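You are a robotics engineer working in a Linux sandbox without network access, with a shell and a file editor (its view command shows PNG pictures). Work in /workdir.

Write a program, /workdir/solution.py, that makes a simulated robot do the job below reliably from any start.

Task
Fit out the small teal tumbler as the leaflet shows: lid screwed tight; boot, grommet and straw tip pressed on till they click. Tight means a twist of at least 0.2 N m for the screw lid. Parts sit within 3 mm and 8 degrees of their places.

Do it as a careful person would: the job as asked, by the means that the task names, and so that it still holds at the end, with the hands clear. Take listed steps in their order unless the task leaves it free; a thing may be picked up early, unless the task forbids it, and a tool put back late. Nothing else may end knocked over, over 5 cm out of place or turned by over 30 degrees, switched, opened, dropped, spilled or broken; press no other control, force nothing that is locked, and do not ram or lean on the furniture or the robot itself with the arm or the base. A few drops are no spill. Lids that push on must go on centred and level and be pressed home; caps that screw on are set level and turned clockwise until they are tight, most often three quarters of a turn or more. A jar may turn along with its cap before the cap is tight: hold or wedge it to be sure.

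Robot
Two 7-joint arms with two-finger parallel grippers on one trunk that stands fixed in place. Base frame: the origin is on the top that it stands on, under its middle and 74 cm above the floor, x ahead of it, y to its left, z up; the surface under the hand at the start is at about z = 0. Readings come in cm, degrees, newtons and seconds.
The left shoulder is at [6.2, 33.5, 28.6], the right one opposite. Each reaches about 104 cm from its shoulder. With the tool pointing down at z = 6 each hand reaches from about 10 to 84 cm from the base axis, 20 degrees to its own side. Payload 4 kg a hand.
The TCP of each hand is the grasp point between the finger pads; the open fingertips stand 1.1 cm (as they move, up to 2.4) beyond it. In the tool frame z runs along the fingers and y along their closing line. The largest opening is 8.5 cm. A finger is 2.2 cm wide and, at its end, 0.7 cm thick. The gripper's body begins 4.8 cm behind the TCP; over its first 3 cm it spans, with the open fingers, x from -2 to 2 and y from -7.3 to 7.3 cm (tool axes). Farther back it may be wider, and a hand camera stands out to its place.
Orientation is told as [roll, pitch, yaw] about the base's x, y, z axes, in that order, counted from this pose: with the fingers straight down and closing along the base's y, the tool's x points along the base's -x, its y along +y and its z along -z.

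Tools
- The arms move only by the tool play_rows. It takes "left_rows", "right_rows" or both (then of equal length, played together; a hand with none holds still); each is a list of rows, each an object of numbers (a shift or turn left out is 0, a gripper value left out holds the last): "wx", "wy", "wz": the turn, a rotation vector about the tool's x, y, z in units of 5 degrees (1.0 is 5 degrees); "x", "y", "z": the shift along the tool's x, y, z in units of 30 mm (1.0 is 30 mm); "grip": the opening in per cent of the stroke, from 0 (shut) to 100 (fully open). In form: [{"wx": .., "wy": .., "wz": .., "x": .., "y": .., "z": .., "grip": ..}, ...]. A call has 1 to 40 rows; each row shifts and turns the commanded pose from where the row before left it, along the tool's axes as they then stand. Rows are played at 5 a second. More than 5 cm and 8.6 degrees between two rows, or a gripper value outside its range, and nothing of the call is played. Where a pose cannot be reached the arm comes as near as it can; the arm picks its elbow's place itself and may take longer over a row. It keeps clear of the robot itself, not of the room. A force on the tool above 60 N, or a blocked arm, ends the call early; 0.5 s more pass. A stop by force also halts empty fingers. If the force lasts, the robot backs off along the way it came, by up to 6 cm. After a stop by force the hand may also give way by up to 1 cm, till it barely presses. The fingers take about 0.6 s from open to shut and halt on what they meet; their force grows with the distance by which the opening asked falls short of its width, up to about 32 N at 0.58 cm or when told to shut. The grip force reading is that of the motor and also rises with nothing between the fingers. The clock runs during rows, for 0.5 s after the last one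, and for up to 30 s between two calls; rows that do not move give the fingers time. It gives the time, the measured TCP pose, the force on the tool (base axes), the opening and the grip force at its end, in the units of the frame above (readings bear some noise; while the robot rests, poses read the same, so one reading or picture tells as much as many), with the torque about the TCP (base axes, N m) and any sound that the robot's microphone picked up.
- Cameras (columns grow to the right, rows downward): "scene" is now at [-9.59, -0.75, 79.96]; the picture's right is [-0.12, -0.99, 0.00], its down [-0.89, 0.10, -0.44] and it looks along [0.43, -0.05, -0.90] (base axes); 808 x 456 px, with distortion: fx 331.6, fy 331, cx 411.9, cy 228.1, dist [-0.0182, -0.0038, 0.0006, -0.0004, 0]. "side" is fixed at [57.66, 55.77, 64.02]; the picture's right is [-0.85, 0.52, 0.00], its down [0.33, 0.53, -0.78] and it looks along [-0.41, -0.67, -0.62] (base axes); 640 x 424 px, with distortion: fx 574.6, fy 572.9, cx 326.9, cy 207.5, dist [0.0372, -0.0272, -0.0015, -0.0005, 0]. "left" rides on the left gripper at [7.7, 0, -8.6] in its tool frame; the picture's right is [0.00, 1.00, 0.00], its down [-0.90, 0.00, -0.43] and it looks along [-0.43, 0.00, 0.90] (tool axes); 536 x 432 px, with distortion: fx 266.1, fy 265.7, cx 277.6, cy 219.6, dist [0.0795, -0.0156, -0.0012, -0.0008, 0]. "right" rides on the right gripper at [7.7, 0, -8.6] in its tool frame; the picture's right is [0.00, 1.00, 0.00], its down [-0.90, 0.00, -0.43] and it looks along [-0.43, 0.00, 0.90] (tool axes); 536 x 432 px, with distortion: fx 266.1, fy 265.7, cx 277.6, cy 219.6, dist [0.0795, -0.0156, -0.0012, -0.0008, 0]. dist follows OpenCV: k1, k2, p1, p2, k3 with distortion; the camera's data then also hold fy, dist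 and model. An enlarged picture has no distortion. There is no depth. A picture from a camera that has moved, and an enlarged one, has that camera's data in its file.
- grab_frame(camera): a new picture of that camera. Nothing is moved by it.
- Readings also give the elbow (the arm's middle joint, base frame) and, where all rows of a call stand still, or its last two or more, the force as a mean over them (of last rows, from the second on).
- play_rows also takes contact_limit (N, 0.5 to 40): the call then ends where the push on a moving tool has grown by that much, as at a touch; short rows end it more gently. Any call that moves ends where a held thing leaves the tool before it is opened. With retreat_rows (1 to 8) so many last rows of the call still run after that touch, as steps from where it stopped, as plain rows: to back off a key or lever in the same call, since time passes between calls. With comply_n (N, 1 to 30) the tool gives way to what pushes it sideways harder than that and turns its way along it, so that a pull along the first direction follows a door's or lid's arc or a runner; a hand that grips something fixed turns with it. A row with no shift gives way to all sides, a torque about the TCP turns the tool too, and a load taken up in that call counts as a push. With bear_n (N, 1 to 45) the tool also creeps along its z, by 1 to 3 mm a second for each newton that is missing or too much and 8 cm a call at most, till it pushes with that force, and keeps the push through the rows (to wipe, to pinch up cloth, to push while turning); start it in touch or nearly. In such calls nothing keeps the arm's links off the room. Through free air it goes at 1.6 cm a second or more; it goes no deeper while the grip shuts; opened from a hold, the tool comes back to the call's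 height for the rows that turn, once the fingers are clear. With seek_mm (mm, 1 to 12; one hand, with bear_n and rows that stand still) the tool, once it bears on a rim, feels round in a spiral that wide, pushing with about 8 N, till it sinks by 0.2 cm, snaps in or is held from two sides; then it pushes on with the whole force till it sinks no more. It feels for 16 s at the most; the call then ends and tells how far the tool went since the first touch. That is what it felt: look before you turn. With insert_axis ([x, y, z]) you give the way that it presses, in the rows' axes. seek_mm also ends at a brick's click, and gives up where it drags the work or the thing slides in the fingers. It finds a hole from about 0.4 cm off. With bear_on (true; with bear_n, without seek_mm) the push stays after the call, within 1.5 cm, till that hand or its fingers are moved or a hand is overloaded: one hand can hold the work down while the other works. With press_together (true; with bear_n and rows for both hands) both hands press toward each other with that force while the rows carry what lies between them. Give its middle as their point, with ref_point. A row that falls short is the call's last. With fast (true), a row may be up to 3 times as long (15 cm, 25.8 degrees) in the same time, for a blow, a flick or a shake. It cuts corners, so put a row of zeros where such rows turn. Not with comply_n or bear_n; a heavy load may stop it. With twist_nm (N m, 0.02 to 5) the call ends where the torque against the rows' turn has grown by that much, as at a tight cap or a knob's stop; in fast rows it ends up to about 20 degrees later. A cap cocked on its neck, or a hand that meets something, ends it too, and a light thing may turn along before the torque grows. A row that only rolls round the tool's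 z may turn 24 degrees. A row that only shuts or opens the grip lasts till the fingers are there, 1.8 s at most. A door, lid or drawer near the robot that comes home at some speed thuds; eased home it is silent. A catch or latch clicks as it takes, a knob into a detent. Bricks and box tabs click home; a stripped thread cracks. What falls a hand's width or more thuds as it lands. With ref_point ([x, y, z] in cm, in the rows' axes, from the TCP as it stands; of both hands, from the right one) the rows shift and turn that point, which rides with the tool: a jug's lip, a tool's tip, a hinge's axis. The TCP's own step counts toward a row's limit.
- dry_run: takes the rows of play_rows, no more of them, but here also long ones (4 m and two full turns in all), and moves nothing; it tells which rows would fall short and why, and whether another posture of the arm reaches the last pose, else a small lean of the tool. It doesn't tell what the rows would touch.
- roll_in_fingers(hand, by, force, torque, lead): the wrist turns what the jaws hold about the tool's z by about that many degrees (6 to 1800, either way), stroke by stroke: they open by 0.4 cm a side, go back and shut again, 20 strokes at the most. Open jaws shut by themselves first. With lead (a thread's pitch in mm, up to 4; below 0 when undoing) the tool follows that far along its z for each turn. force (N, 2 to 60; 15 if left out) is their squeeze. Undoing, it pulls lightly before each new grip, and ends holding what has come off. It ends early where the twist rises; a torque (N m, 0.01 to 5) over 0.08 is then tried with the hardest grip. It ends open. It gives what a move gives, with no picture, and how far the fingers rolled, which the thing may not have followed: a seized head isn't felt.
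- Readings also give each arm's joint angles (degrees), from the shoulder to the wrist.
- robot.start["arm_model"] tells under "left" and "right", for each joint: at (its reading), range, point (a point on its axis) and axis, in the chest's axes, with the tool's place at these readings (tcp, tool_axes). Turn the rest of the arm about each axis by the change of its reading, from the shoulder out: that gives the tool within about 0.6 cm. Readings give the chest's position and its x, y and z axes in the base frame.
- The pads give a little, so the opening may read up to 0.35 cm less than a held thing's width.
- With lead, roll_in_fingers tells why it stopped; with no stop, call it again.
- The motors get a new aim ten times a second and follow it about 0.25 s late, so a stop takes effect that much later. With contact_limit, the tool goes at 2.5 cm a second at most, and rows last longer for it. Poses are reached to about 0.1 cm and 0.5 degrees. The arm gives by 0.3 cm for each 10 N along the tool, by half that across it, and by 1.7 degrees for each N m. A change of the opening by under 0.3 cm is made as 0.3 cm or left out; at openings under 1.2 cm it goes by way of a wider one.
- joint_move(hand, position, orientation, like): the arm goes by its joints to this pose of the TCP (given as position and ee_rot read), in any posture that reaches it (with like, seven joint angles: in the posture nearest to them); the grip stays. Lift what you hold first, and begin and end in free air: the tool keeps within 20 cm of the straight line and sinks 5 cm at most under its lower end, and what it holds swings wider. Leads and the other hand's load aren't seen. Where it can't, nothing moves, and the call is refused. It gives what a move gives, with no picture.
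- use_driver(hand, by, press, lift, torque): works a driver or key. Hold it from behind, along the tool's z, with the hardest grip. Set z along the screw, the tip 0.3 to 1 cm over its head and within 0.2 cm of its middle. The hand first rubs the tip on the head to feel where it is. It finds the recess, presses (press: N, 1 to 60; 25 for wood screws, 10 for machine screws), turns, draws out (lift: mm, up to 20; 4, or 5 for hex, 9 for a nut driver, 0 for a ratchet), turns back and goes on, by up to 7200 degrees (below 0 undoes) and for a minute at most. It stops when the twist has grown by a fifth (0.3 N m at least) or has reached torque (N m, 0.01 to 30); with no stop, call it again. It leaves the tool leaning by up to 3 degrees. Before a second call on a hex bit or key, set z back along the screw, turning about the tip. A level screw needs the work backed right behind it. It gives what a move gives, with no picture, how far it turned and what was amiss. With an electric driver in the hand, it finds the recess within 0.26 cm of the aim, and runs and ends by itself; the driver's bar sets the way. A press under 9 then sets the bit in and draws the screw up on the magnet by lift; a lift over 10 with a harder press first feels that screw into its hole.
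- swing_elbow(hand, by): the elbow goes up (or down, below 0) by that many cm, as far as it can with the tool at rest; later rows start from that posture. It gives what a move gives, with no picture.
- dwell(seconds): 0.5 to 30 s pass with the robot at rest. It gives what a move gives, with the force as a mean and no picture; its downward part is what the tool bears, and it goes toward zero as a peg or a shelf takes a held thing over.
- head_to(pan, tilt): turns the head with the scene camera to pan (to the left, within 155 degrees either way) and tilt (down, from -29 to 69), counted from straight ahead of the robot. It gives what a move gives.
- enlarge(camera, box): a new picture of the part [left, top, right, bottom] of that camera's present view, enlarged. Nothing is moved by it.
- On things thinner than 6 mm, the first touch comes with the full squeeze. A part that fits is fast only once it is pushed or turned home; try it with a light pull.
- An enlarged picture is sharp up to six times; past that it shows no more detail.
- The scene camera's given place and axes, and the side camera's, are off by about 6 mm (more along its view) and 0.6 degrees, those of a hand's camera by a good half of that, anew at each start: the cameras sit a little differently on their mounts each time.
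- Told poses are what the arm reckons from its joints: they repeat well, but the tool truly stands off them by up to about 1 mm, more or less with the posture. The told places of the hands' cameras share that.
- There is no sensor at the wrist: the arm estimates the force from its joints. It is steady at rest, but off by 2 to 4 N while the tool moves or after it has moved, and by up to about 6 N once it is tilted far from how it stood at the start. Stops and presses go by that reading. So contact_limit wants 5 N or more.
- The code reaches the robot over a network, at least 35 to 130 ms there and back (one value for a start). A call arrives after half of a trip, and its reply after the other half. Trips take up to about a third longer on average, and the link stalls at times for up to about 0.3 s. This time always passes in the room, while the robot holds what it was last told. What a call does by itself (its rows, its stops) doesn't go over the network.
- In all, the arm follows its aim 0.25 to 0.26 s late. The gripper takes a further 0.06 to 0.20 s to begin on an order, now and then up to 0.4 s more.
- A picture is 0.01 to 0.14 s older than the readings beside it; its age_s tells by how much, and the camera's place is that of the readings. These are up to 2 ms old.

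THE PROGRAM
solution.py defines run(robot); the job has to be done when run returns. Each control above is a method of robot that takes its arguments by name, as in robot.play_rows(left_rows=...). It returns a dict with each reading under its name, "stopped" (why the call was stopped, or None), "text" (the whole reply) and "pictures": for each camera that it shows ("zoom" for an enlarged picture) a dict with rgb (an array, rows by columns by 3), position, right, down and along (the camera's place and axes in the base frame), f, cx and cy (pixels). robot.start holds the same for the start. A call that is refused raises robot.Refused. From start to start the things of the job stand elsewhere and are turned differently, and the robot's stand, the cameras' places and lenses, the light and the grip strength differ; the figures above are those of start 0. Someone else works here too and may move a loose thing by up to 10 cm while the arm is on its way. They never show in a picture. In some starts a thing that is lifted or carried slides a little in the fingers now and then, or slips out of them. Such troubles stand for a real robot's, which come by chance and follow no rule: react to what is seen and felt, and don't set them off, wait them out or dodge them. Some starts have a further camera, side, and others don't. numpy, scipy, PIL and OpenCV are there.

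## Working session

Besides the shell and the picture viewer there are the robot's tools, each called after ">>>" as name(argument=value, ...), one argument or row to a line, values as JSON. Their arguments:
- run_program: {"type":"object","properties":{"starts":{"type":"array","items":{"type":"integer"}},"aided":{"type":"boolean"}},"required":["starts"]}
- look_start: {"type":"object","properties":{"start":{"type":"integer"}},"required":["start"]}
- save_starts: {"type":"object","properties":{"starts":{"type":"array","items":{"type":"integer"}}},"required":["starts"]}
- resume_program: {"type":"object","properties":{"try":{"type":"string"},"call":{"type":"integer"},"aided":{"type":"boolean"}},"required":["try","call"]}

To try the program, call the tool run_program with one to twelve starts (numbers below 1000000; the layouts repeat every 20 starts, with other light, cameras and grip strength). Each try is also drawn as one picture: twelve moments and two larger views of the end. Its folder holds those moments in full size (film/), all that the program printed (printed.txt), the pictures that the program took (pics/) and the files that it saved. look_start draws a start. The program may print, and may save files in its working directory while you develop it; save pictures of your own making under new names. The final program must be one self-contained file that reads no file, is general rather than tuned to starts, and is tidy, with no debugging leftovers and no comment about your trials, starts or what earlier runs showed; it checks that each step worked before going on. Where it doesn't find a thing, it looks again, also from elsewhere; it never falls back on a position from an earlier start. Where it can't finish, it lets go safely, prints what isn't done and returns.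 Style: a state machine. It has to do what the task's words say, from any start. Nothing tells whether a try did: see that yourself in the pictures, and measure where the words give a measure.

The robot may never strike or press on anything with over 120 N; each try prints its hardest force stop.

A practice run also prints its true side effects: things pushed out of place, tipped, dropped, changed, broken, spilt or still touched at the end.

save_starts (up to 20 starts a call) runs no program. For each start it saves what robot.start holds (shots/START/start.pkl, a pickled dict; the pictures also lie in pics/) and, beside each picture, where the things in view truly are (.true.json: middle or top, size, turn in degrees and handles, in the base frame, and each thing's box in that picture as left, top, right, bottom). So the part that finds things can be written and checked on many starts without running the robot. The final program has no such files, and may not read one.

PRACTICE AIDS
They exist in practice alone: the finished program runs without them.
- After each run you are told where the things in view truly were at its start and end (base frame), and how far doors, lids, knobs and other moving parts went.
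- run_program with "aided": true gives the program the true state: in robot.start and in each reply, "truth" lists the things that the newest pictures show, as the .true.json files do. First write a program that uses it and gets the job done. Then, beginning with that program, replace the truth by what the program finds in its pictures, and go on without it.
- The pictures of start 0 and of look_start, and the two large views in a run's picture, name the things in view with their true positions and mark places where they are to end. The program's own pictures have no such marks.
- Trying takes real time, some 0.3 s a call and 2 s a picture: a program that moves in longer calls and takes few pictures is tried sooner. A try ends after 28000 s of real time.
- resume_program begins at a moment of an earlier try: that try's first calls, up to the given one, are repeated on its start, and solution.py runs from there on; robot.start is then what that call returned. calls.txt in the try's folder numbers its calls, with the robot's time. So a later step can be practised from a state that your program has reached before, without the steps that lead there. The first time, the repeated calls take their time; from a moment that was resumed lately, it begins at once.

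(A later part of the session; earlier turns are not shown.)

```bash
cd /workdir && sed -n 1500,1900p solution.py
```

```text
                    break
                stops = [0]
                while stops[-1] != 1:
                    stops.append(previous[stops[-1]])
                blocked = [leg for leg in zip(stops, stops[1:]) if spare(*sorted(leg)) < margin]
                if not blocked:
                    return list(nodes[stops[1:]])
                for a, b in blocked:
                    graph[a, b] = graph[b, a] = 0
        raise Trouble(f'the {self.side} arm finds no free way')

    def rest_joints(self):
        tool = shift(34, 45 * SIDES[self.side], 47) @ turn('z', 180) @ HANG
        return inverse(self.side, tool, np.array(10.))

    # ---- acting

    def travel(self, joints, pose=None):
        """Goes by the joints to a posture in free air; pose is the tool's exact pose there."""
        stops = [self.joints] + self.route(joints)
        way = [a + (b - a) * t for a, b in zip(stops, stops[1:])
               for t in np.linspace(0, 1, int(np.abs(b - a).max() / 45) + 2)[1:]]
        self.trail = (self.trail + stops[:-1])[-10:]
        for posture in way[:-1]:
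            self.swing_to(posture)
        self.swing_to(way[-1], pose)

    def swing_to(self, posture, pose=None, splits=2):
        """One move by the joints, in halves if the robot finds no way for the whole."""
        goal = forward(self.side, posture)[2] if pose is None else pose
        with warnings.catch_warnings():
            warnings.simplefilter('ignore')         # at a pitch of 90 degrees any roll will do
            angles = Rotation.from_matrix((goal @ HANG)[:3, :3]).as_euler('xyz', degrees=True)
        try:
            stopped = self.link.call('joint_move', hand=self.side, position=goal[:3, 3].tolist(),
                                     orientation=angles.tolist(), like=posture.tolist())['stopped']
        except Trouble:
            if not splits:
                raise
            self.swing_to((self.joints + posture) / 2, None, splits - 1)
            self.swing_to(posture, pose, splits - 1)
            return
        self.aim = self.pose if stopped else goal
        if stopped:
            raise Trouble(f'the {self.side} arm was stopped: {stopped}')

    def rest(self):
        if norm(self.pose[:3, 3] - forward(self.side, self.rest_joints())[2][:3, 3]) > 3:
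            self.travel(self.rest_joints())

    def play(self, rows, **options):
        return self.link.call('play_rows', **{f'{self.side}_rows': rows}, **options)

    def glide(self, goal, step=2.5, angle=7., **options):
        """Moves the tool in a straight line. Returns the last reply."""
        change = inv(self.aim) @ goal
        twist = Rotation.from_matrix(change[:3, :3]).as_rotvec()
        count = int(max(norm(change[:3, 3]) / step,
                        np.degrees(norm(twist)) / angle)) + 1
        rows = []
        for k in range(count):
            along = Rotation.from_rotvec(-twist * k / count).apply(change[:3, 3]) / count / 3
            values = np.concatenate([along, np.degrees(twist) / count / 5])
            rows.append(dict(zip(('x', 'y', 'z', 'wx', 'wy', 'wz'), values.tolist())))
        rows.append({'x': 0.})
        for first in range(0, len(rows), 40):
            reply = self.play(rows[first:first + 40], **options)
            if reply['stopped'] or 'out of reach' in reply['text']:
                self.aim = self.pose
                return reply
        self.aim = goal
        return reply

    def grip(self, opening):
        """Opens or shuts the fingers. Returns the opening that they come to."""
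        self.play([{'grip': float(np.clip(opening / STROKE * 100, 0, 100))}])
        return self.opening

    def feel(self, goal, step, limit=6.):
        """Moves toward the goal till something holds the tool up twice over. Tells whether it did."""
        while True:
            before = self.pose[:3, 3]
            if not self.glide(goal, step=step, contact_limit=limit)['stopped']:
                return False
            if norm(self.pose[:3, 3] - before) < 0.12:
                return True

    def ease(self, most):
        """Pushes down in small steps, with that force at most. Tells whether the tool sinks."""
        height, limit = self.pose[2, 3], self.reading('force')[2] + most
        for _ in range(9):
            self.glide(shift(z=-0.12) @ self.aim)
            if self.pose[2, 3] < height - 0.3:
                return True
            if self.reading('force')[2] > limit:
                break
        return False

    def twist(self, angle, torque):
        """Turns the tool clockwise, by that angle at most. Tells whether it met that torque."""
        stopped = self.play([{'wz': 0.4}] * int(angle / 2), twist_nm=torque)['stopped']
        self.aim = self.pose
        return 'torque' in (stopped or '')

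    def move(self, goal, **options):
        """Like glide, but the goal has to be reached."""
        reply = self.glide(goal, **options)
        if norm(self.pose[:3, 3] - goal[:3, 3]) > 0.6:
            raise Trouble(f'the {self.side} hand fell short: {reply["stopped"] or "out of reach"}')

    def poise(self, goal, point):
        """Comes down on a goal so that a point of the tool is truly over its aim.

        Returns the shift by which the aims have to lie aside for that."""
        aside = np.zeros(2)
        for height in (0.5, 0.25, 0.):
            self.move(shift(*aside, height) @ goal)
            aside += 0.7 * (carry(goal, point[None]) - carry(self.pose, point[None]))[0, :2]
        return shift(*aside)

    def take(self, part, grasp, hold):
        """Shuts the fingers on a part; only lightly on one that has to stay round and gives."""
        self.part, self.grasp, self.hold, self.misses = part, grasp, hold, 0
        if not part.delicate or self.grip(grasp.width * 0.94) > grasp.width - 0.05:
            self.grip(0)
        if not self.holds():
            self.let_go()
            raise Trouble(f'the fingers missed the {part.name}')

    def holds_well(self):
        """Is the part in the fingers, as far as the camera and their opening tell, fit to be put on?"""
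        return self.misses < 2 and not (self.part.delicate and self.opening < self.grasp.width - 0.5)

    def let_go(self, force=8.):
        """Opens the fingers. A pad that may be wedged in a ring slides down its wall first, with that force at most."""
        if self.grasp.by_wall:
            self.grip(self.opening + 0.5)
            free = self.pose[2, 3] - 0.42
            for _ in range(7):
                if self.pose[2, 3] > free and self.reading('force')[2] < force:
                    self.glide(shift(z=-0.25) @ self.aim)
        self.part = None
        self.grip(self.grasp.opening)

    def back_off(self, distance):
        """Draws the hand back along its fingers."""
        self.glide(self.aim @ shift(z=-distance), step=1.5)

    def retreat(self):
        """Draws the hand, with what it holds, into free air."""
        for _ in range(8):
            balls = place_balls(self.pose, self.tool_balls())
            if min(gap_to_solids(balls, self.room.solids()), gap_to_balls(balls, self.other.body_balls())) > 1.5:
                return
            way = UP if self.part else -self.pose[:3, 2]
            self.feel(shift(*2.5 * way) @ self.pose, 0.5, 12.)


# --------------------------------------------------------------------------- planning

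SPINS = np.arange(0., 360., 15.)
HANDLE_HEADING = 235.       # toward the robot, where it keeps out of a steadying hand's way
HOVER = 4.5                 # the height from which a part is lined up
REGRIP_COST = 12.           # of putting a part down to take it anew
SWEEP = 6.                  # by which a part is pushed out of a corner
STROKE_ANGLE = 240.         # of one turn of the wrist on the lid


def tightness(gap, least, wanted):
    """A cost that grows as a gap shrinks from wanted to least, and forbids less."""
    return np.where(gap < least, np.inf, 3 * np.maximum(0, (wanted - gap) / (wanted - least)) ** 2)


def best_way(arm, runs, costs, solids, travel=1 / 300):
    """The cheapest of some runs of tool poses: its index, first joints and cost."""
    index = np.flatnonzero(np.isfinite(costs))
    if not len(index):
        return None, None, np.inf
    joints, cost = arm.postures(runs[index], solids)
    cost = cost + costs[index] + travel * np.abs(joints - arm.joints).max(1)
    best = np.argmin(cost)
    return index[best], joints[best], cost[best]


def best_arm(arms, runs, costs, solids, purpose, **options):
    """The arm that does best with one of the runs, that run's index and its first joints."""
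    ways = [(arm, *best_way(arm, runs, costs, solids, **options)) for arm in arms]
    arm, index, joints, cost = min(ways, key=lambda way: way[3])
    if not np.isfinite(cost):
        raise Trouble(f'no hand can {purpose}')
    return arm, index, joints


def plan_look(room, arms, point, heights, part=None):
    """The arm, joints and tool pose for a look down on a point, with the part in plain view."""
    solids = room.solids()
    leans = np.concatenate([np.eye(4)[None], turn('z', SPINS[::3]) @ turn('y', 25)])
    tools = shift(*point) @ pairs(pairs(leans, shift(z=heights)), turn('z', SPINS[::2])) @ HANG
    costs = tightness(gap_to_solids(place_balls(tools, hand_balls(STROKE)), solids + room.trunk()), 1.5, 4.)
    costs += between(tools[:, :3, 2], -UP) / 15 + norm(tools[:, :3, 3] - point, axis=1) / 4
    if part:
        marks = carry(part.pose, part.hull[::len(part.hull) // 25])
        sights = (tools @ arms[0].mount)[:, None, :3, 3] - marks
        along = np.linspace(0.03, 0.9, 24)[:, None, None]
        rays = marks + along[..., None] * sights
        hidden = sum(np.any(solid.distance(rays) < along, 0) for solid in room.solids([part]) + room.trunk()
                     if solid.distance(point) < 18) > 0
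        plain = in_sight(carry(inv(tools), marks).reshape(-1, 3), arms[0].mount[:3, 3], finger_blocks(STROKE))
        costs += 12 * (hidden | ~plain.reshape(sights.shape[:2])).mean(1)
        if part.name == 'straw' and part is not room.placed:        # seen end-on, it shows neither height nor lean
            costs += 6 * np.maximum(0, 1 - np.abs(wrap(between(sights.mean(1), part.pose[:3, 2]), 180.)) / 30)
    arm, index, joints = best_arm(arms, tools[:, None], costs, solids, 'look there')
    return arm, joints, tools[index]


def headings(room, part):
    """The turns about the vertical at which the part may go on, and their costs."""
    if part.name == 'handle':
        return SPINS, (wrap(SPINS - HANDLE_HEADING) / 45) ** 2
    if part.name == 'daisy':
        return azimuth(room.named['handle'].pose[:3, 0]) + SPINS[::4], np.zeros(6)
    return SPINS, np.zeros(len(SPINS))


def socket(room, part):
    """The pose of the part's place, and the height above it at which the part enters."""
    if part.name == 'boot':
        return shift(*room.free_spot(4.5, [part])), 0.5
    place = shift(*room.named['boot'].pose[:3, 3]) @ shift(z=part.seat)
    return place, max(other.heights(other.pose).max() for other in room.fitted()) - place[2, 3]


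def plan_place(room, arm, part, grasp, hold, place, entry):
    """How an arm that holds the part so can put it on: hovering pose, joints and cost."""
    solids = room.solids(room.fitted() + [part])
    spins, costs = headings(room, part)
    seated = place @ turn('z', spins)
    runs = shift(z=[entry + HOVER, 0.]) @ (seated @ inv(hold))[:, None]
    gap = gap_to_solids(place_balls(runs, hand_balls(grasp.opening)), solids + room.trunk()).min(1)
    if part.name == 'handle':
        gap = np.minimum(gap, gap_to_solids(place_balls(seated, part.balls), solids))
    if part.click is not None:          # the pads must not land before it is in
        cup = [solid for other in room.fitted() for solid in other.solids()]
        costs = costs + tightness(gap_to_solids(place_balls(runs[:, 1], hand_balls(grasp.width)), cup), -0.13, 0.1)
    index, joints, cost = best_way(arm, runs, costs + tightness(gap, 0.3, 2.), solids)
    return (None, None, cost) if index is None else (runs[index, 0], joints, cost)


def ways_to_take(room, arms, part):
    """Every free way to take the part where it lies, cheapest first."""
    neighbours = room.stack() if room.placed else [part]
    cup = [solid for other in room.stack() if other is not part for solid in other.solids()]
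    if part.name == 'handle' and part.in_holder():
        neighbours.append(room.post)
    solids = room.solids(neighbours)
    near = [solid for solid in solids + room.trunk() if solid.distance(part.middle()) < 40]
    surface = np.column_stack([part.hull, np.zeros(len(part.hull))])[::len(part.hull) // 150 + 1]
    ways = []
    for pose in (part.pose @ flip for flip in part.ways_up()):
        for grasp in part.grasps:
            lean = between((pose @ grasp.tools)[:, :3, 2], -UP)
            index = np.flatnonzero(lean < 62)
            if not len(index):
                continue
            grips, wide = grasp.tools[index], hand_balls(grasp.opening)
            back = fingertip(grasp.opening) + 1.5 - carry(inv(grips), surface[:, :3])[..., 2].min(1)
            runs = (pose @ grips)[:, None] @ shift(z=-np.outer(back, [1, .5, .2, 0]))
            gap = np.minimum(gap_to_solids(place_balls(runs, wide), near).min(1),
                             gap_to_solids(place_balls(runs[:, -1], hand_balls(grasp.width)), near))
            costs = grasp.costs[index] + 6 * ~grasp.fits[index] + (lean[index] / 30) ** 2 + tightness(gap, 0.05, 1.)
            if cup:
                wanted = 0.1 if room.placed else 1.5
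                costs += 8 * np.maximum(0, wanted - gap_to_solids(place_balls(runs, wide), cup).min(1))
            costs[gap_to_balls(place_balls(grips, wide), surface) < 0.1] = np.inf
            free = np.flatnonzero(np.isfinite(costs))
            for arm in arms if len(free) else ():
                joints, cost = arm.postures(runs[free][:, ::3], solids)
                cost = cost + costs[free] + np.abs(joints - arm.joints).max(1) / 300
                ways += [SimpleNamespace(arm=arm, grasp=grasp, pose=pose, grip=grips[k], fits=grasp.fits[index[k]],
                                         start=runs[k, 0], joints=q, cost=c)
                         for k, q, c in zip(free, joints, cost) if c < 40]
    return sorted(ways, key=lambda way: way.cost)


def plan_pick(room, arms, part, doubts):
    """The best way to take the part so that it can go on, at once or by a change of hands.

    doubts lists the ways that have failed."""
    place, entry = socket(room, part)
    best, least = None, np.inf
    for way in ways_to_take(room, arms, part)[:120]:
        if way.cost >= least - 0.3:
            break
        hold = inv(way.grip)
        cost = way.cost + 3 * sum(norm(way.start - other.start) < 1.5 for other in doubts)
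        if way.fits:
            cost += min(plan_place(room, way.arm, part, way.grasp, hold, place, entry)[2], REGRIP_COST + 6)
        elif best is None or best.fits or cost + 1 < best.cost:
            takes = ways_to_take_over(room, way.arm, part, way.grasp, hold)
            cost += min([take.cost for take in takes] + [REGRIP_COST])
        else:
            continue
        if cost < least:
            best, least = way, cost
    return best


def plan_sweep(room, arms, part):
    """How shut fingertips can sweep the part to a freer place: the arm, its joints and the tool's poses."""
    solids, middle, hull = room.solids([part]), part.middle(), carry(part.pose, part.hull)
    ways = (turn('z', azimuth(part.pose[:3, 2]) + SPINS[::2]) @ shift(1.))[:, :3, 3]
    ends = middle * (1, 1, 0) + SWEEP * ways
    costs = room.crowding(ends, part.radius + 3, [part]) + norm(ends - room.middle(), axis=1) / 10
    for share in (0.3, 0.6, 1.):
        swept = shift(*(share * SWEEP * ways + 0.3 * UP).T) @ part.pose
        costs[gap_to_solids(place_balls(swept, part.balls), solids) < 0] = np.inf
    tools = pairs(pairs(turn('z', SPINS[::3]), turn('y', [0., 20., 40.])), turn('z', SPINS[::3])) @ HANG
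    balls = place_balls(tools, hand_balls(0.))
    tools = shift(z=hull[:, 2].min() + 0.2 - np.min(balls[..., 2] - balls[..., 3], 1)) @ tools
    tools[:, :2, 3] = middle[:2] - fingertip(0.) * tools[:, :2, 2]
    runs = []
    for way in ways:
        behind = np.min((hull - middle) @ way) - 1.8
        path = np.outer(behind + (SWEEP + 1) * np.array([0, 0, .5, 1, 1]), way) + np.outer([3, 0, 0, 0, 3], UP)
        runs.append(shift(*path.T) @ tools[:, None])
    runs = np.concatenate(runs)
    costs = np.repeat(costs, len(tools)) + between(runs[:, 0, :3, 2], -UP) / 15
    costs += tightness(gap_to_solids(place_balls(runs, hand_balls(0.)), solids + room.trunk()).min(1), 0.05, 1.)
    arm, index, joints = best_arm(arms, runs, costs, solids, 'get at it')
    return arm, joints, runs[index]


def ways_to_take_over(room, giver, part, held_by, hold):
    """The grasps by which the other hand can take the part from the giver and put it on."""
    place, entry = socket(room, part)
    hands = [place_balls(inv(hold), hand_balls(opening)) for opening in (held_by.width, held_by.opening)]
    ways = []
    for flip in () if held_by.flattens else part.ways_up():
        for grasp in (grasp for grasp in part.grasps if grasp.fits.any()):
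            grips = grasp.tools[grasp.fits]
            runs = (flip @ grips)[:, None] @ shift(z=[-3., -1.5, 0.])
            shut = place_balls(flip @ grips, hand_balls(grasp.width))
            gap = np.min([gap_to_balls(place_balls(runs, hand_balls(grasp.opening)), hands[0]).min(1),
                          gap_to_balls(shut, hands[0]), gap_to_balls(shut, hands[1])], 0)
            costs = grasp.costs[grasp.fits] + tightness(gap, 0.05, 0.8)
            ways += [SimpleNamespace(grasp=grasp, flip=flip, grip=grip, cost=cost)
                     for grip, cost in zip(grips, costs) if np.isfinite(cost)]
    ways = sorted(ways, key=lambda way: way.cost)[:12]
    for way in ways:
        way.cost += plan_place(room, giver.other, part, way.grasp, inv(way.grip), place, entry)[2]
    return sorted((way for way in ways if np.isfinite(way.cost)), key=lambda way: way.cost)


def plan_meeting(room, giver, standoff):
    """Where two hands can meet over the table, and how the second one takes the part."""
    taker, part, solids = giver.other, giver.part, room.solids()
    chance = np.random.default_rng(2)
    poses = shift(*chance.uniform((27, -12, 14), (40, 12, 32), (5000, 3)).T)
    poses[:, :3, :3] = Rotation.from_quat(chance.normal(size=(5000, 4))).as_matrix()
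    poses = poses @ shift(*-part.centre)
    plans = []
    for way in ways_to_take_over(room, giver, part, giver.grasp, giver.hold)[:6]:
        runs = {giver: poses[:, None] @ inv(giver.hold) @ shift(z=[0., -6.]),
                taker: poses[:, None] @ way.flip @ way.grip @ shift(z=[-standoff, 0.])}
        likely = np.flatnonzero(np.all([(run[:, 0, 2, 2] < 0.2) & (run[:, 0, 1, 2] * SIDES[arm.side] < 0.1)
                                        for arm, run in runs.items()], 0))
        cost = way.cost + poses[likely, 2, 3] / 15 + between(runs[taker][likely, 0, :3, 2], -UP) / 60
        joints = {}
        for arm, run in runs.items():
            joints[arm], more = arm.postures(run[likely], solids)
            cost = cost + more + np.abs(joints[arm] - arm.joints).max(1) / 300
        for k in np.argsort(cost)[:20]:
            hands = [place_balls(runs[giver][likely[k]], giver.tool_balls()),
                     place_balls(runs[taker][likely[k]], hand_balls(STROKE))]
            links = [link_balls(arm.side, joints[arm][k]) for arm in runs]
            gap = min(*(gap_to_solids(hand, solids + room.trunk()).min() for hand in hands),
                      gap_to_balls(*links) - 2, *(gap_to_balls(hands[i], links[1 - i]).min() - 2 for i in (0, 1)))
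            plans.append(SimpleNamespace(way=way, cost=cost[k] + tightness(gap, 2., 5.),
                                         poses={arm: runs[arm][likely[k], 0] for arm in runs},
                                         joints={arm: joints[arm][k] for arm in runs}))
    plan = min(plans, key=lambda plan: plan.cost, default=None)
    return plan if plan and np.isfinite(plan.cost) else None


def plan_lay(room, arm):
    """How the held part can be put down at a free place, as upright as it will rest: joints and tool poses."""
    part, solids = arm.part, room.solids()
    tools = pairs(turn('z', SPINS), turn('y', np.arange(-60., 61., 6.))) @ HANG
    held = carry(tools @ arm.hold, part.hull[::len(part.hull) // 300 + 1])
    hands = place_balls(tools, hand_balls(arm.grasp.opening))
    bottom = held[..., 2].min(1)
    lowest = np.minimum(bottom, np.min(hands[..., 2] - hands[..., 3], 1) - 0.15)
    tilt = between((tools @ arm.hold)[:, :3, 2], UP)
    unrest = np.min([np.abs(tilt - abs(rest)) for rest, _ in part.rests], 0)
    costs = 6 * (bottom - lowest) + unrest / 5 + tilt / 20 + between(tools[:, :3, 2], -UP) / 40
    spot = room.free_spot(min(part.radius, 6.) + 5, [], (30., 10. * SIDES[arm.side]))
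    tools = shift(*(spot - np.column_stack([held[..., :2].mean(1), lowest])).T) @ tools
    runs = shift(z=[4., -0.2]) @ tools[:, None]
    gap = gap_to_solids(place_balls(shift(z=2.) @ tools, arm.tool_balls()), solids + room.trunk())
    index, joints, _ = best_way(arm, runs, costs + tightness(gap, 0.5, 2.), solids)
    if index is None:
```

```bash
cd /workdir && sed -n 1900,2270p solution.py
```

```text
    if index is None:
        raise Trouble('there is no place to put it down')
    return joints, runs[index]


def lid_grips(room, sweep):
    """Runs of tool poses that come down on the lid and turn it clockwise, and their gaps."""
    lid = room.named['lid']
    grips = shift(*lid.pose[:3, 3]) @ turn('z', SPINS) @ shift(z=0.6 + fingertip(lid.grasps[0].width)) @ HANG
    runs = grips[:, None] @ np.concatenate([shift(z=[-3.5]), turn('z', np.linspace(0, sweep, int(sweep / 40) + 2))])
    solids = room.solids(room.fitted() + [lid]) + room.trunk()
    return runs, gap_to_solids(place_balls(runs, hand_balls(lid.grasps[0].opening)), solids).min(1)


def plan_turn(room, arms, sweep):
    """The arm, joints and tool pose from which the lid can be turned that far."""
    runs, gap = lid_grips(room, sweep)
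    arm, index, joints = best_arm(arms, runs, tightness(gap, 0.5, 2.), room.solids(room.fitted()), 'turn it')
    return arm, joints, runs[index, 0]


def plan_tightening(room, arms, sweep):
    """One hand round the tumbler's body and the other on its lid, clear of each other."""
    lid, handle = room.named['lid'], room.named['handle']
    solids = room.solids(room.fitted() + [lid])
    clasps = pairs(shift(z=[5.5, 7., 8.5]), turn('z', np.arange(-110., 111., 10.)))
    clasps = pairs(clasps, turn('y', [55., 62., 70., 80.]))
    clasps = shift(*room.named['boot'].pose[:3, 3]) @ pairs(clasps, turn('z', [0., 180.])) @ HANG @ shift(z=-0.9)
    clasps = clasps[:, None] @ shift(z=[-7., -3.5, 0.])
    hands = place_balls(clasps, hand_balls(7.8))
    costs = tightness(gap_to_solids(hands, solids + room.trunk() + handle.solids()[1:]).min(1), 0.6, 2.5)
    costs += tightness(gap_to_solids(hands[:, -1], [solid for part in (room.named['boot'], handle, lid)
                                                    for solid in part.solids()]), 0.3, 1.)
    free = np.flatnonzero(np.isfinite(costs))
    twists, gap = lid_grips(room, sweep)
    turning = place_balls(twists, hand_balls(lid.grasps[0].opening))
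    plans = []
    for holder in arms if len(free) else ():
        joints, cost = holder.postures(clasps[free], solids)
        twist_joints, twist_cost = holder.other.postures(twists, solids)
        links = link_balls(holder.other.side, twist_joints)
        for k in np.argsort(cost + costs[free])[:25]:
            body = np.concatenate([hands[free[k], -1], link_balls(holder.side, joints[k])])
            between_arms = np.minimum(gap_to_balls(turning, body).min(1), gap_to_balls(links, body) - 2)
            total = cost[k] + costs[free[k]] + twist_cost + tightness(gap, 0.5, 2.) + tightness(between_arms, 0.8, 3.)
            j = np.argmin(total)
            plans.append(SimpleNamespace(holder=holder, clasp=clasps[free[k]], clasp_joints=joints[k],
                                         twist=twists[j], twist_joints=twist_joints[j], cost=total[j]))
    plan = min(plans, key=lambda plan: plan.cost, default=None)
    return plan if plan and np.isfinite(plan.cost) else None


# --------------------------------------------------------------------------- the job

State = enum.Enum('State', 'PREPARE SURVEY SEARCH NEXT INSPECT SWEEP PICK HAND_OVER LINE_UP '
                           'INSERT PRESS STRAIGHTEN RUN_DOWN TIGHTEN CHECK STRIP LAY_DOWN RECOVER FINISH GIVE_UP END')
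HEAD_PANS = (0, 0, 12, -12)
SEARCH_SPOTS = [(x, y, 0) for x in (18, 38) for y in range(-45, 46, 15)]        # y from between the boards
NOOKS = [(0, y, 0) for y in (-48, -16, 16, 48)]                                 # beside the robot's stand
PATIENCE = 24               # troubles with one part before the job is given up
LID_START = 0.45            # how far above its place the lid sits on the thread's start
PECKS = [(0, 0), (-.14, 0), (.14, 0), (0, .14), (0, -.14)]      # tried in turn where a part catches
TWISTS = (0.3, 0.45)        # N m, with a margin over the 0.2 that the lid needs


class Job:
    """The state machine. Each state is a method that returns the next state."""

    def __init__(self, robot):
        self.link, self.room = Link(robot), Room()
        self.arms = [Arm(self.link, side, self.room) for side in SIDES]
        self.arms[0].other, self.arms[1].other = self.arms[::-1]
        self.state = State.PREPARE
        self.scene_error = np.eye(4)        # how the scene camera truly sits
        self.part = self.room.parts[0]      # the part in work ...
        self.arm = self.arms[0]             # ... and the arm that works on it
        self.place = np.eye(4)              # where the lined-up part is to go
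        self.entry = 0.                     # how far above that it enters, and ...
        self.mouth = np.zeros(2)            # ... how far aside
        self.catches = self.pinches = 0
        self.stripping = False              # do parts have to come off, as the straw stands on its head?
        self.unsure = False                 # has one look shown a fault that a second has to confirm?
        self.clicks = 0                     # clicks heard before this part came near its place
        self.tight = False
        self.doubts = []                    # the ways of taking the part that have been tried
        self.spots = []                     # where a search has yet to look

    def run(self):
        while self.state is not State.END:
            for arm in self.arms:
                arm.whim = min(self.part.troubles, 4.)
            try:
                self.state = getattr(self, self.state.name.lower())()
            except SETBACKS as trouble:
                self.complain(trouble)
                self.state = State.RECOVER
            if self.part.troubles > PATIENCE and self.state not in (State.FINISH, State.END):
                self.state = State.GIVE_UP
        left = [part.name for part in self.room.parts if not part.fitted]
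        print('Not done: ' + ', '.join(left) if left else 'The tumbler is fitted out.')

    def complain(self, trouble):
        print(f'{self.part.name}: {trouble}')
        self.part.troubles += 1

    # ---- getting to know the table

    def prepare(self):
        for arm in self.arms:
            arm.rest()
        for arm in self.arms:
            arm.calibrate()
        return State.SURVEY

    def survey(self):
        """Finds what is missing with the scene camera."""
        room = self.room
        for arm in self.arms:
            arm.rest()
        self.link.call('head_to', pan=HEAD_PANS[self.part.troubles % len(HEAD_PANS)], tilt=64)
        scene = Camera(self.link, 'scene')
        scene.error = self.scene_error
        whole = scene.look(scene.first_place, [(10, 55, 0), (10, -55, 0), (80, 0, 32)], 6.)
        known = room.fixtures_stand(whole)
        if not known:
            room.find_boards(whole)
        boards = sorted(room.boards, key=lambda board: -board.pose[1, 3])
        close = [arm.look(around(board.middle(), 15.)) for arm, board in zip(self.arms, boards)]
        if not known:
            for board, view in zip(boards, close):
                room.measure_board(board, view)
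            room.complete(whole)
        scene.error = self.scene_error = inv(scene.first_place) @ whole.camera
        half = np.array([(10, 21, 2), (29, -9, 2), (29, 51, 2), (43, 21, 19)])
        views = [scene.look(scene.first_place, half * (1, sign, 1), 6.) for sign in SIDES.values()]
        boot = room.named['boot']
        if room.fitted() and not room.find_cup(views):
            if room.stack() != [boot]:
                raise Trouble('the tumbler is not seen standing')
            boot.fitted = False
        if room.stack() == [boot]:
            boot.fitted = self.boot_is_ready(slack=1.5)
        taken = room.stack() + [arm.part for arm in self.arms] + [part for part in room.mistakes if part.pose is None]
        room.survey(views, close, [part for part in room.parts if part not in taken])
        return State.NEXT

    def lost(self):
        """The parts that have to be found now: the one in work, and tall ones that an arm might hit."""
        held = [arm.part for arm in self.arms]
        return [part for part in self.room.parts
                if part.pose is None and part not in held and (part is self.part or part.top > 10)]

    def search(self):
        """Looks for a lost part from above, all over the table, with the hand cameras."""
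        room, part = self.room, self.lost()[0]
        if not self.spots:
            spots = [*SEARCH_SPOTS + room.middle() * (0, 1, 0), *np.array(NOOKS)] + [part.foot] * int(part.foot.any())
            self.spots = sorted(spots, key=lambda spot: norm(spot - part.foot))
        while self.spots:
            spot = self.spots.pop(0)
            arm = self.look_down(spot, (21., 25., 30.))
            fit = self.sight(arm, part, arm.look(around(spot, 14.)))
            if fit:
                room.note(part, room.settled(part, fit))
                return State.NEXT
        room.mistakes.clear()
        if part is self.part:
            self.suspect_on_cup()
        raise Trouble(f'the {part.name} is nowhere to be seen')

    def sight(self, arm, part, view, near=None):
        """The part's fit in the hand camera's view, if it is there. An enlarged view has to bear out a small one."""
        fit = self.room.look_for(part, view, near, count=8)
        if fit and fit.merit > 0.3 and part.radius < 2.5:
            spot = part.middle(fit.pose)
            fit = self.room.look_for(part, arm.look(around(spot, 3.), 6.), (spot, 2.), count=10)
        return fit if fit and fit.merit > 0.42 else None

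    def suspect_on_cup(self):
        """Has the part in work looked for on the tumbler, where it may have dropped."""
        if self.room.fitted():
            self.place, self.entry = socket(self.room, self.part)
            self.part.pose, self.room.placed = self.place.copy(), self.part

    def look_down(self, point, heights, part=None):
        arm, joints, tool = plan_look(self.room, self.arms, point, heights, part)
        arm.other.rest()
        arm.travel(joints, tool)
        arm.grip(STROKE)
        return arm

    def next(self):
        left = [part for part in self.room.parts if not part.fitted]
        if not left:
            return State.FINISH
        if left[0] is not self.part:
            self.part, self.doubts = left[0], []
            self.catches = self.pinches = 0
        laden = [arm for arm in self.arms if arm.part]
        if laden:
            self.arm = arm = laden[0]
            goes_on = arm.part is self.part and arm.holds_well() and not self.stripping
            return State.LINE_UP if goes_on else State.LAY_DOWN
        if self.stripping:
            return State.STRIP
        if self.room.placed:
            return State.CHECK
        return State.SEARCH if self.lost() else State.INSPECT

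    def inspect(self):
        """Measures from above how the part lies."""
        room, part = self.room, self.part
        middle = part.middle()
        self.arm = arm = self.look_down(np.r_[middle[:2], part.heights(part.pose).max()], (7.5, 11., 16.), part)
        wide = arm.look(around(middle, part.radius + 7))
        room.review(wide, middle, [part])
        fit = self.sight(arm, part, wide, (middle, 2 + part.radius / 2)) or self.sight(arm, part, wide, (middle, 13.))
        if not fit:
            room.mistakes.setdefault(part, []).append(middle)
            part.pose = None
            raise Trouble('it is not where it was seen')
        room.note(part, room.settled(part, fit))
        if norm(part.middle() - middle) > 3:
            self.complain('it lies elsewhere')
            return State.INSPECT
        self.spots = []
        part.mark(part.pose)
        if part.name == 'boot' and self.boot_is_ready():
            part.pose, part.fitted = upright(part.pose, 0.), True
            return State.NEXT
        return State.PICK

    def boot_is_ready(self, slack=0.5):
        """Does the boot stand on the table, with room to work all round?"""
        boot = self.room.named['boot']
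        x, y, z = spot = boot.pose[:3, 3]
        if between(boot.pose[:3, 2], UP) > 5 or abs(z) > 0.5:
            return False
        here, best = self.room.crowding(np.array([spot, socket(self.room, boot)[0][:3, 3]]), 3., [boot])
        return 15 < x < 42 and abs(y) < 31 and here < best + slack

    # ---- taking a part

    def pick(self):
        room, part = self.room, self.part
        way = plan_pick(room, self.arms, part, self.doubts)
        if way is None:
            self.complain('no hand can take it where it lies')
            return State.CHECK if room.placed else State.SWEEP
        self.doubts.append(way)
        self.arm = arm = way.arm
        arm.other.rest()
        arm.grip(way.grasp.opening)
        arm.travel(way.joints, way.start)
        view = arm.look(around(carry(way.pose, part.hull), 1.))
        for slack in [at_rest(way.pose, .3)] * (not room.placed) + [(.3, .3, .3, 3., 3., 3.)]:
            fit = refit(part, way.pose, [view], slack, room.screens([part]), 2000, 0.3)
            if fit.merit > 0.4:
                break
        else:
            raise Trouble('it has moved')
        tool = fit.pose @ way.grip
        part.pose = fit.pose
        arm.move(tool @ shift(z=-norm(way.start[:3, 3] - tool[:3, 3])))
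        arm.move(tool, step=0.5, contact_limit=7)
        arm.take(part, way.grasp, inv(arm.pose) @ fit.pose)
        lift = None if room.placed else self.way_out(arm)
        part.pose = room.placed = None
        if lift is not None:
            arm.move(shift(*lift) @ arm.aim, step=0.5, contact_limit=15)
        elif not self.lift_off():
            return self.release()
        if not arm.holds():
            raise Trouble('it slipped out of the fingers')
        return State.NEXT if way.fits or self.stripping else State.HAND_OVER

    def sweep(self):
        """Pushes the part to a freer place with shut fingertips."""
        arm, joints, (above, behind, _, end, _) = plan_sweep(self.room, self.arms, self.part)
        arm.other.rest()
        arm.grip(0)
        arm.travel(joints, above)
        if not arm.feel(behind, 0.3):
            arm.feel(end, 0.4)
            self.part.pose = shift(*(arm.pose - behind)[:2, 3]) @ self.part.pose
            self.part.mark(self.part.pose)
        arm.glide(shift(z=3.) @ arm.aim)
        return State.INSPECT

    def way_out(self, arm):
        """The lift that keeps the part and the hand farthest from their neighbours."""
        lifts = np.concatenate([[4 * UP], spin(np.tile([1.5, 4.], (8, 1)), np.arange(8) * np.pi / 4)])
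        if arm.part.in_holder():
            return lifts[0]
        steps = shift(*np.moveaxis(lifts[:, None] * np.array([.3, .6, 1.])[:, None], -1, 0))
        gaps = gap_to_solids(place_balls(steps @ arm.pose, arm.tool_balls()), self.room.solids([arm.part]))
        return lifts[np.argmax(np.minimum(gaps, 1.).mean(1) + 0.1 * (lifts[:, 0] ** 2 + lifts[:, 1] ** 2 == 0))]

    def hand_over(self):
        """The other hand takes the part by its top."""
        giver, taker, part = self.arm, self.arm.other, self.part
        giver.see_hold(giver.look(giver.load_points()))
        plan = plan_meeting(self.room, giver, 5.)
        if plan is None:
            return State.LAY_DOWN
        giver.travel(plan.joints[giver], plan.poses[giver])
        taker.grip(plan.way.grasp.opening)
        taker.travel(plan.joints[taker], plan.poses[taker])
        if not giver.holds():
            raise Trouble('it slipped out of the fingers')
        giver.see_hold(taker.look(giver.load_points()), (.25, .25, .25))
        pose = giver.pose @ giver.hold @ plan.way.flip
        taker.move(pose @ plan.way.grip @ shift(z=-3))
        taker.move(pose @ plan.way.grip, step=0.5, contact_limit=8)
        taker.take(part, plan.way.grasp, inv(taker.pose) @ pose)
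        self.arm = taker
        giver.let_go()
        giver.back_off(6)
        return State.LINE_UP

    # ---- putting it on

    def line_up(self):
        """Brings the part over its place, and corrects for what the camera shows."""
        room, arm, part = self.room, self.arm, self.part
        arm.other.rest()
        self.place, self.entry = socket(room, part)
        hover, joints, cost = plan_place(room, arm, part, arm.grasp, arm.hold, self.place, self.entry)
        if not np.isfinite(cost) or between(arm.hold[:3, 2], -UP) > 40:
            return State.HAND_OVER
        self.place = self.place @ turn('z', azimuth((hover @ arm.hold)[:3, 0]))
        self.clicks = self.link.clicks
        arm.travel(joints, hover)
        self.mouth = np.zeros(2)
        near = HOVER if part.name in ('lid', 'daisy') else 1.2      # from closer by, these would hide their place
        for first, gap in ((True, HOVER), (False, near)):
            arm.move(self.tool_over(self.entry + gap))
            if not arm.holds():
                raise Trouble('it slipped out of the fingers')
            mouth = around(self.place[:3, 3] + (self.entry - 0.5) * UP, 3.8)
            whole = first or part.top < 5
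            view = arm.look(np.r_[mouth, arm.load_points()] if whole else mouth, 5.)
            if whole:
                arm.see_hold(view)
            if room.fitted():
                self.see_place(view, arm.load(), 0.6 if first else 0.15)
        return State.INSERT

    def tool_over(self, height):
        """The tool's pose that holds the part level at that height over its place."""
        hold = self.arm.hold
        aside = self.mouth * np.clip(height - self.entry + 2, 0, 1)
        return shift(*aside, height) @ self.place @ inv(levelled(hold, hold[:3, 3], 1.5))

    def see_cup(self, view, screens, slack):
        """Corrects the tumbler's place by a hand camera's view."""
        self.room.move_cup(self.room.cup_shift(view, screens, slack))
        self.place[:2, 3] = self.room.named['boot'].pose[:2, 3]

    def see_lean(self, view, parts, screens):
        """Measures how the straw, with the tip if that is among the parts, leans. Tells whether it is there."""
        axes = shift(*self.room.named['grommet'].middle())
        fit = Fit(figures(parts), np.eye(4), [view], axes,
                  (.02, .02, .01, 3., 3., 0.), screens + self.room.screens(parts)).search().polish()
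        for part in parts if fit.score > 0.5 else ():
            part.pose = fit.pose @ part.pose
        return fit.score > 0.3 or fit.shown < 0.2

    def see_place(self, view, screens, slack):
        self.see_cup(view, screens, slack)
        straw = self.room.named['straw']
```

```bash
cd /workdir && sed -n 2270,2623p solution.py
```

```text
        straw = self.room.named['straw']
        if straw.fitted:
            if not self.see_lean(view, [straw], screens):
                raise Trouble('the straw is not where it was')
            self.mouth = carry(straw.pose, straw.top * UP[None])[0, :2] - self.place[:2, 3]

    def height(self):
        """How far the held part is above its place."""
        return (self.arm.pose @ self.arm.hold)[2, 3] - self.place[2, 3]

    def clicked(self):
        return self.link.clicks > self.clicks

    def insert(self):
        """Lowers the part till it bears, and presses a push fit home."""
        arm, part = self.arm, self.part
        peck = shift(*arm.aim[:2, :2] @ PECKS[self.catches % len(PECKS)])
        aside = peck @ arm.poise(peck @ self.tool_over(self.entry + 0.4 + part.slant / 20), arm.hold[:3, 3])
        if part.slant:
            self.hook_over(aside)
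        self.sink(aside)
        if not arm.holds():
            raise Trouble('it slipped out of the fingers')
        if self.height() < self.touch() + 0.35 and part.click is not None:
            self.push(arm, 27.)
        play = 1.5 if part.name == 'straw' else 0.35        # a slide of the straw along itself hardly shows
        if not self.clicked() and self.height() > (self.touch() + play if part.click is None else 0.3):
            self.catches += 1
            self.complain('it catches on the way in')
            if self.lift_off():
                return State.LINE_UP if self.catches % len(PECKS) else State.LAY_DOWN
        return self.release()

    def touch(self):
        """How far above its place the part comes to bear before it is pressed or screwed home."""
        return LID_START if self.part.name == 'lid' else 0.5 if self.part.click is not None else 0.

    def sink(self, aside):
        """Lowers the part by feel. A wide one that rubs on the mouth is eased on with a light push."""
        arm, eases = self.arm, 3 * (self.part.name in ('tumbler', 'seal', 'lid'))
        for height, step in ((self.entry - 1., 0.2), (self.touch() + 0.7, 0.5), (-0.5, 0.2)):
            while not 0 <= height < 0.6 and height < self.height() and arm.feel(aside @ self.tool_over(height), step):
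                eases -= 1
                if eases < 0 or self.height() < self.touch() + 0.35 or not arm.ease(9.):
                    return

    def lift_off(self):
        """Lifts the held part off the tumbler. If the tumbler comes along, it goes back; tells whether it is off."""
        room, arm = self.room, self.arm
        down, rise = shift(z=arm.pose[2, 3] - arm.aim[2, 3]) @ arm.aim, self.entry + HOVER - self.height()
        arm.move(shift(z=rise) @ down, step=0.5, contact_limit=15)
        mouth = self.place[:3, 3] + self.entry * UP
        if not (room.fitted() and room.cup_has_risen(arm.look(around(mouth, 6.)), rise, arm.load())):
            return True
        self.complain('it holds fast to the tumbler')
        arm.feel(shift(z=-1.) @ down, 0.3)
        if self.part.click is not None:
            self.push(arm, 27.)
        return False

    def release(self):
        """Leaves the part on its place."""
        arm, part = self.arm, self.part
        part.pose = shift(*self.mouth * (part.name == 'tip'), self.touch() * (not self.clicked())) @ self.place
        self.room.placed = part if part.name != 'boot' else None
        arm.let_go(30.)
        arm.glide(shift(z=max(4., self.entry + 2) if part.top < 10 else 4.) @ arm.aim, step=1.)
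        if self.room.placed:
            return State.CHECK
        part.troubles += 1          # the boot is moved about only so often
        return State.INSPECT

    def hook_over(self, aside):
        """Brings a ring down over the neck with one side low, so that it cannot catch on the rim."""
        for height, ahead in ((0.8, 0.25), (0.05, 0.25), (0., -0.12), (-0.55, -0.12)):
            tool = aside @ self.tool_over(self.entry + height)
            ring = frame((tool @ self.arm.hold)[:3, 3], UP, tool[:3, 0])
            if self.arm.feel(ring @ shift(ahead) @ turn('y', self.part.slant) @ inv(ring) @ tool, 0.25):
                return

    def push(self, arm, most):
        """Presses down in small steps till the click comes."""
        for _ in range(24):
            if self.clicked() or arm.reading('force')[2] > most:
                break
            arm.glide(shift(z=-0.12) @ arm.aim)

    def press(self):
        """Presses a push fit home with the fingertips on its top."""
        part = self.part
        opening = max(0., 2 * part.click - PAD_THICKNESS)
        tools = shift(*part.pose[:3, 3]) @ shift(z=part.top + fingertip(opening)) @ turn('z', SPINS) @ HANG
        runs = shift(z=[2., -1.]) @ tools[:, None]
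        solids = self.room.solids(self.room.stack())
        arm, index, joints = best_arm(self.arms, runs, 0 * SPINS, solids, 'press it', travel=1 / 50)
        self.arm = arm
        arm.other.rest()
        arm.grip(opening)
        arm.travel(joints, runs[index, 0])
        arm.glide(runs[index, 1], step=0.2, contact_limit=6)
        self.push(arm, 36.)
        home = arm.pose[2, 3] < self.place[2, 3] + part.top + fingertip(opening) + 0.2
        arm.move(runs[index, 0])
        if not self.clicked():
            self.stripping = home and part.name == 'tip'
            raise Trouble('it does not click')
        part.pose = shift(*part.pose[:2, 3], self.place[2, 3])
        return State.CHECK

    def check(self):
        """Looks whether the part sits as it should."""
        room, part = self.room, self.part
        top = max(part.heights(part.pose).max(), self.place[2, 3] + self.entry)
        self.arm = arm = self.look_down(np.r_[part.pose[:2, 3], top], (5., 8., 12.), part)
        view = arm.look(around(np.r_[part.pose[:2, 3], top - 2], 7. if part.name == 'handle' else 4.5))
        self.see_cup(view, part.figure(), 0.4)
        stem = {'straw': [part], 'tip': [room.named['straw'], part]}.get(part.name)
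        if stem:
            self.see_lean(view, stem, [])
        if part.name in ('straw', 'daisy'):
            self.see_handle()
        if not (self.clicked() and part.click is not None):
            pose = room.look_on_cup(part, view)
            fault = 'it is not seen in its place' if pose is None else self.fault(pose)
            self.unsure = bool(fault) and not self.unsure
            if fault:
                self.complain(fault)
            if self.unsure:
                return State.CHECK
            part.pose = pose
            if pose is None:
                room.placed = None
                return State.SURVEY
            if fault:
                return State.PICK
        if part.click is not None and not self.clicked():
            return State.PRESS
        if part.name == 'lid' and not self.tight:
            return State.RUN_DOWN if part.pose[2, 3] > self.place[2, 3] + 0.2 else State.TIGHTEN
        part.pose = shift(z=self.place[2, 3] - part.pose[2, 3]) @ part.pose
        if not stem:
            part.pose = upright(shift(*self.place[:3, 3] - part.pose[:3, 3]) @ part.pose, self.place[2, 3])
        elif self.pinches < 3 and between(stem[0].pose[:3, 2], UP) > (2.2 if self.pinches or part is stem[0] else 0):
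            return State.STRAIGHTEN
        part.fitted, room.placed = True, None
        return State.NEXT

    def fault(self, pose):
        """What is wrong, if anything, with the part sitting on the tumbler in that pose."""
        part, offset = self.part, pose[:3, 3] - self.place[:3, 3]
        home = self.tight if part.name == 'lid' else part.click is None
        play = {'straw': 2., 'daisy': 0.45, 'tip': 0.7}.get(part.name, 0.28)      # the straw may still lean
        if between(pose[:3, 2], UP) > 7.5:
            return 'it sits askew'
        if offset[2] > (min(play, 0.45) if home else 0.8):
            return 'it sits too high'
        if norm(offset[:2]) > play:
            return 'it sits off centre'
        if part.name == 'daisy' and abs(wrap(azimuth((inv(self.room.named['handle'].pose) @ pose)[:3, 0]), 60)) > 5:
            return 'no petal points along the handle'
        return None

    def straighten(self):
        """Stands the straw upright by two pinches, crosswise and centred on the tumbler's axis."""
        room, part = self.room, self.part
        self.pinches += 1
        height = (17.9 if part.name == 'tip' else 15.6) + fingertip(1.)
        tools = shift(*self.place[:2, 3], height) @ turn('z', SPINS) @ HANG
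        runs = tools[:, None] @ np.array([shift(z=-5.), np.eye(4), turn('z', 90)])
        solids = room.solids(room.stack())
        arm, index, joints = best_arm(self.arms, runs, 0 * SPINS, solids, 'stand the straw upright', travel=1 / 50)
        self.arm = arm
        arm.other.rest()
        arm.grip(4.)
        arm.travel(joints, runs[index, 0])
        seen = []
        for tool in runs[index, 1:]:
            arm.move(shift(z=0.6) @ tool, step=1.)
            self.see_cup(arm.look(around(room.named['grommet'].middle(), 4.)), part.figure(), 0.15)
            seen.append(complex(*self.place[:2, 3]))
        axis = (seen[1] + 1j * seen[0]) / (1 + 1j)      # the camera's error has turned with the hand
        for tool in runs[index, :0:-1]:
            tool[:2, 3] = axis.real, axis.imag
            arm.poise(tool, 1.5 * UP)
            arm.grip(0)
            arm.grip(4.)
        arm.back_off(5)
        for piece in (room.named['straw'], part):
            piece.pose = shift(*self.place[:2, 3], self.place[2, 3] + piece.seat - part.seat)
        return State.CHECK

    # ---- the lid

    def run_down(self):
        """Screws the lid down; the tumbler turns along at the end."""
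        for _ in range(2):
            self.turn_lid(STROKE_ANGLE)
        return State.TIGHTEN

    def turn_lid(self, sweep):
        """Turns the lid clockwise in one stroke of the wrist, bearing on it."""
        lid = self.part
        arm, joints, start = plan_turn(self.room, self.arms, sweep)
        self.arm = arm
        arm.other.rest()
        arm.grip(lid.grasps[0].opening)
        arm.travel(joints, start)
        self.onto_lid(arm)
        arm.take(lid, lid.grasps[0], inv(arm.pose) @ lid.pose)
        arm.play([{'wz': 2.}] * int(sweep / 10), bear_n=8)
        arm.aim = arm.pose
        lid.pose = shift(z=max(-LID_START / 2, self.place[2, 3] - lid.pose[2, 3])) @ lid.pose
        arm.let_go()
        arm.back_off(3.5)

    def onto_lid(self, arm):
        """Looks at the lid from just above it and comes down round it."""
        lid = self.part
        fit = refit(lid, lid.pose, [arm.look(around(lid.middle(), 4.))], (.4, .4, .05, .5, .5, 0.), tries=2000)
        if fit.merit < 0.35:
            raise Trouble('the tumbler is not where it was')
        self.room.move_cup(shift(*fit.step[:2]))
        goal = arm.aim @ shift(z=3.5)
        goal[:2, 3] = lid.pose[:2, 3]
        arm.move(goal @ shift(z=-2.5))
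        arm.move(goal, step=0.5, contact_limit=7)

    def see_handle(self):
        """Finds where the handle points, as it may have turned."""
        room, handle = self.room, self.room.named['handle']
        top = max(part.heights(part.pose).max() for part in room.stack())
        for _ in range(3):
            arm = self.look_down(np.r_[handle.pose[:2, 3], top], (5., 8., 12.), handle)
            view = arm.look(around(handle.pose[:3, 3] - 2 * UP, 7.5))
            aside = room.cup_shift(view, self.part.figure(), 0.4)
            pose = aim_bow(handle, aside @ handle.pose, view, room.screens([handle]))
            if pose is not None:
                handle.pose = shift(*handle.pose[:3, 3]) @ turn('z', azimuth(pose[:3, 0]))
                return
            handle.pose = handle.pose @ turn('z', 120)
        raise Trouble('the handle is not in sight')

    def tighten(self):
        """One hand steadies the tumbler while the other twists the lid tight."""
        room, lid, sweep = self.room, self.part, 48.
        self.see_handle()
        plan = plan_tightening(room, self.arms, sweep)
        if plan is None:
            self.complain('the handle is in the way of a steadying hand')
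            self.turn_lid(70.)
            return State.TIGHTEN
        holder, turner = plan.holder, plan.holder.other
        turner.rest()
        holder.grip(7.8)
        holder.travel(plan.clasp_joints, plan.clasp[0])
        turner.grip(lid.grasps[0].opening)
        turner.travel(plan.twist_joints, plan.twist[0])
        before = lid.pose[:3, 3]
        self.onto_lid(turner)
        clasp = shift(*lid.pose[:3, 3] - before) @ plan.clasp
        holder.move(clasp[0])
        holder.move(clasp[-1], step=0.5, contact_limit=8)
        if abs(holder.grip(0) - 5.7) > 0.5:
            raise Trouble('the steadying hand missed the tumbler')
        start, slips = turner.aim, 0
        for _ in range(16):
            turner.take(lid, lid.grasps[0], inv(turner.pose) @ lid.pose)
            snug = turner.twist(sweep / 2, TWISTS[0])
            home = snug and turner.twist(sweep / 2, TWISTS[1])
            slips += snug and not home          # a weak grip slides round the lid before the second torque
            self.tight = home or slips > 2
            turner.let_go()
            if self.tight:
                break
            turner.move(start)
        holder.grip(7.8)
        holder.back_off(7)
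        turner.back_off(4)
        turner.rest()
        holder.rest()
        if not self.tight:
            raise Trouble('it does not get tight')
        lid.pose = shift(*lid.pose[:2, 3], self.place[2, 3])
        return State.CHECK

    # ---- when something has gone wrong

    def strip(self):
        """Takes the topmost part off again: the tip clicks on one end of the straw only."""
        self.part = part = self.room.placed = self.room.stack()[-1]
        part.fitted = False
        self.place, self.entry = socket(self.room, part)
        if part.name == 'straw':
            part.pose, self.stripping = part.pose @ part.flip, False
        return State.PICK

    def lay_down(self):
        self.part.troubles += 1
        self.put_down(self.arm)
        return State.NEXT

    def put_down(self, arm):
        """Puts the held part down at a free place."""
        arm.other.rest()
        joints, (above, down) = plan_lay(self.room, arm)
        arm.travel(joints, above)
        arm.feel(down, 0.25)
        arm.part.pose = arm.pose @ arm.hold
        arm.part.mark(arm.part.pose)
        arm.let_go()
        arm.back_off(5)

    def recover(self):
        """Frees the hands, so that the table can be looked at afresh."""
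        room = self.room
        for arm in self.arms:
            arm.aim = arm.pose
            if arm.part and not room.placed:
                self.feel_for_part(arm)
            if room.placed or not (arm.part and arm.holds()):
                arm.part = None
                arm.grip(max(arm.opening + 1.8, 3.))
        for arm in sorted(self.arms, key=lambda arm: arm.part is not None):
            arm.retreat()
        return State.SURVEY if all(arm.camera for arm in self.arms) else State.PREPARE

    def feel_for_part(self, arm):
        """Shuts the fingers; if they are empty, the part counts as dropped where they are."""
        part = arm.part
        arm.grip(0)
        if not arm.holds():
            part.pose = None
            part.mark(arm.pose @ arm.hold)
            if self.room.fitted() and norm(part.foot[:2] - self.room.named['boot'].pose[:2, 3]) < 2.5:
                self.suspect_on_cup()

    def give_up(self):
        """Puts down whatever the hands hold."""
        for arm in self.arms * 3:
            with contextlib.suppress(*SETBACKS):
                self.recover()
                if arm.part:
                    self.put_down(arm)
        return State.FINISH

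    def finish(self):
        for arm in self.arms * 2:
            with contextlib.suppress(*SETBACKS):
                arm.rest()
        return State.END


def run(robot):
    Job(robot).run()
```

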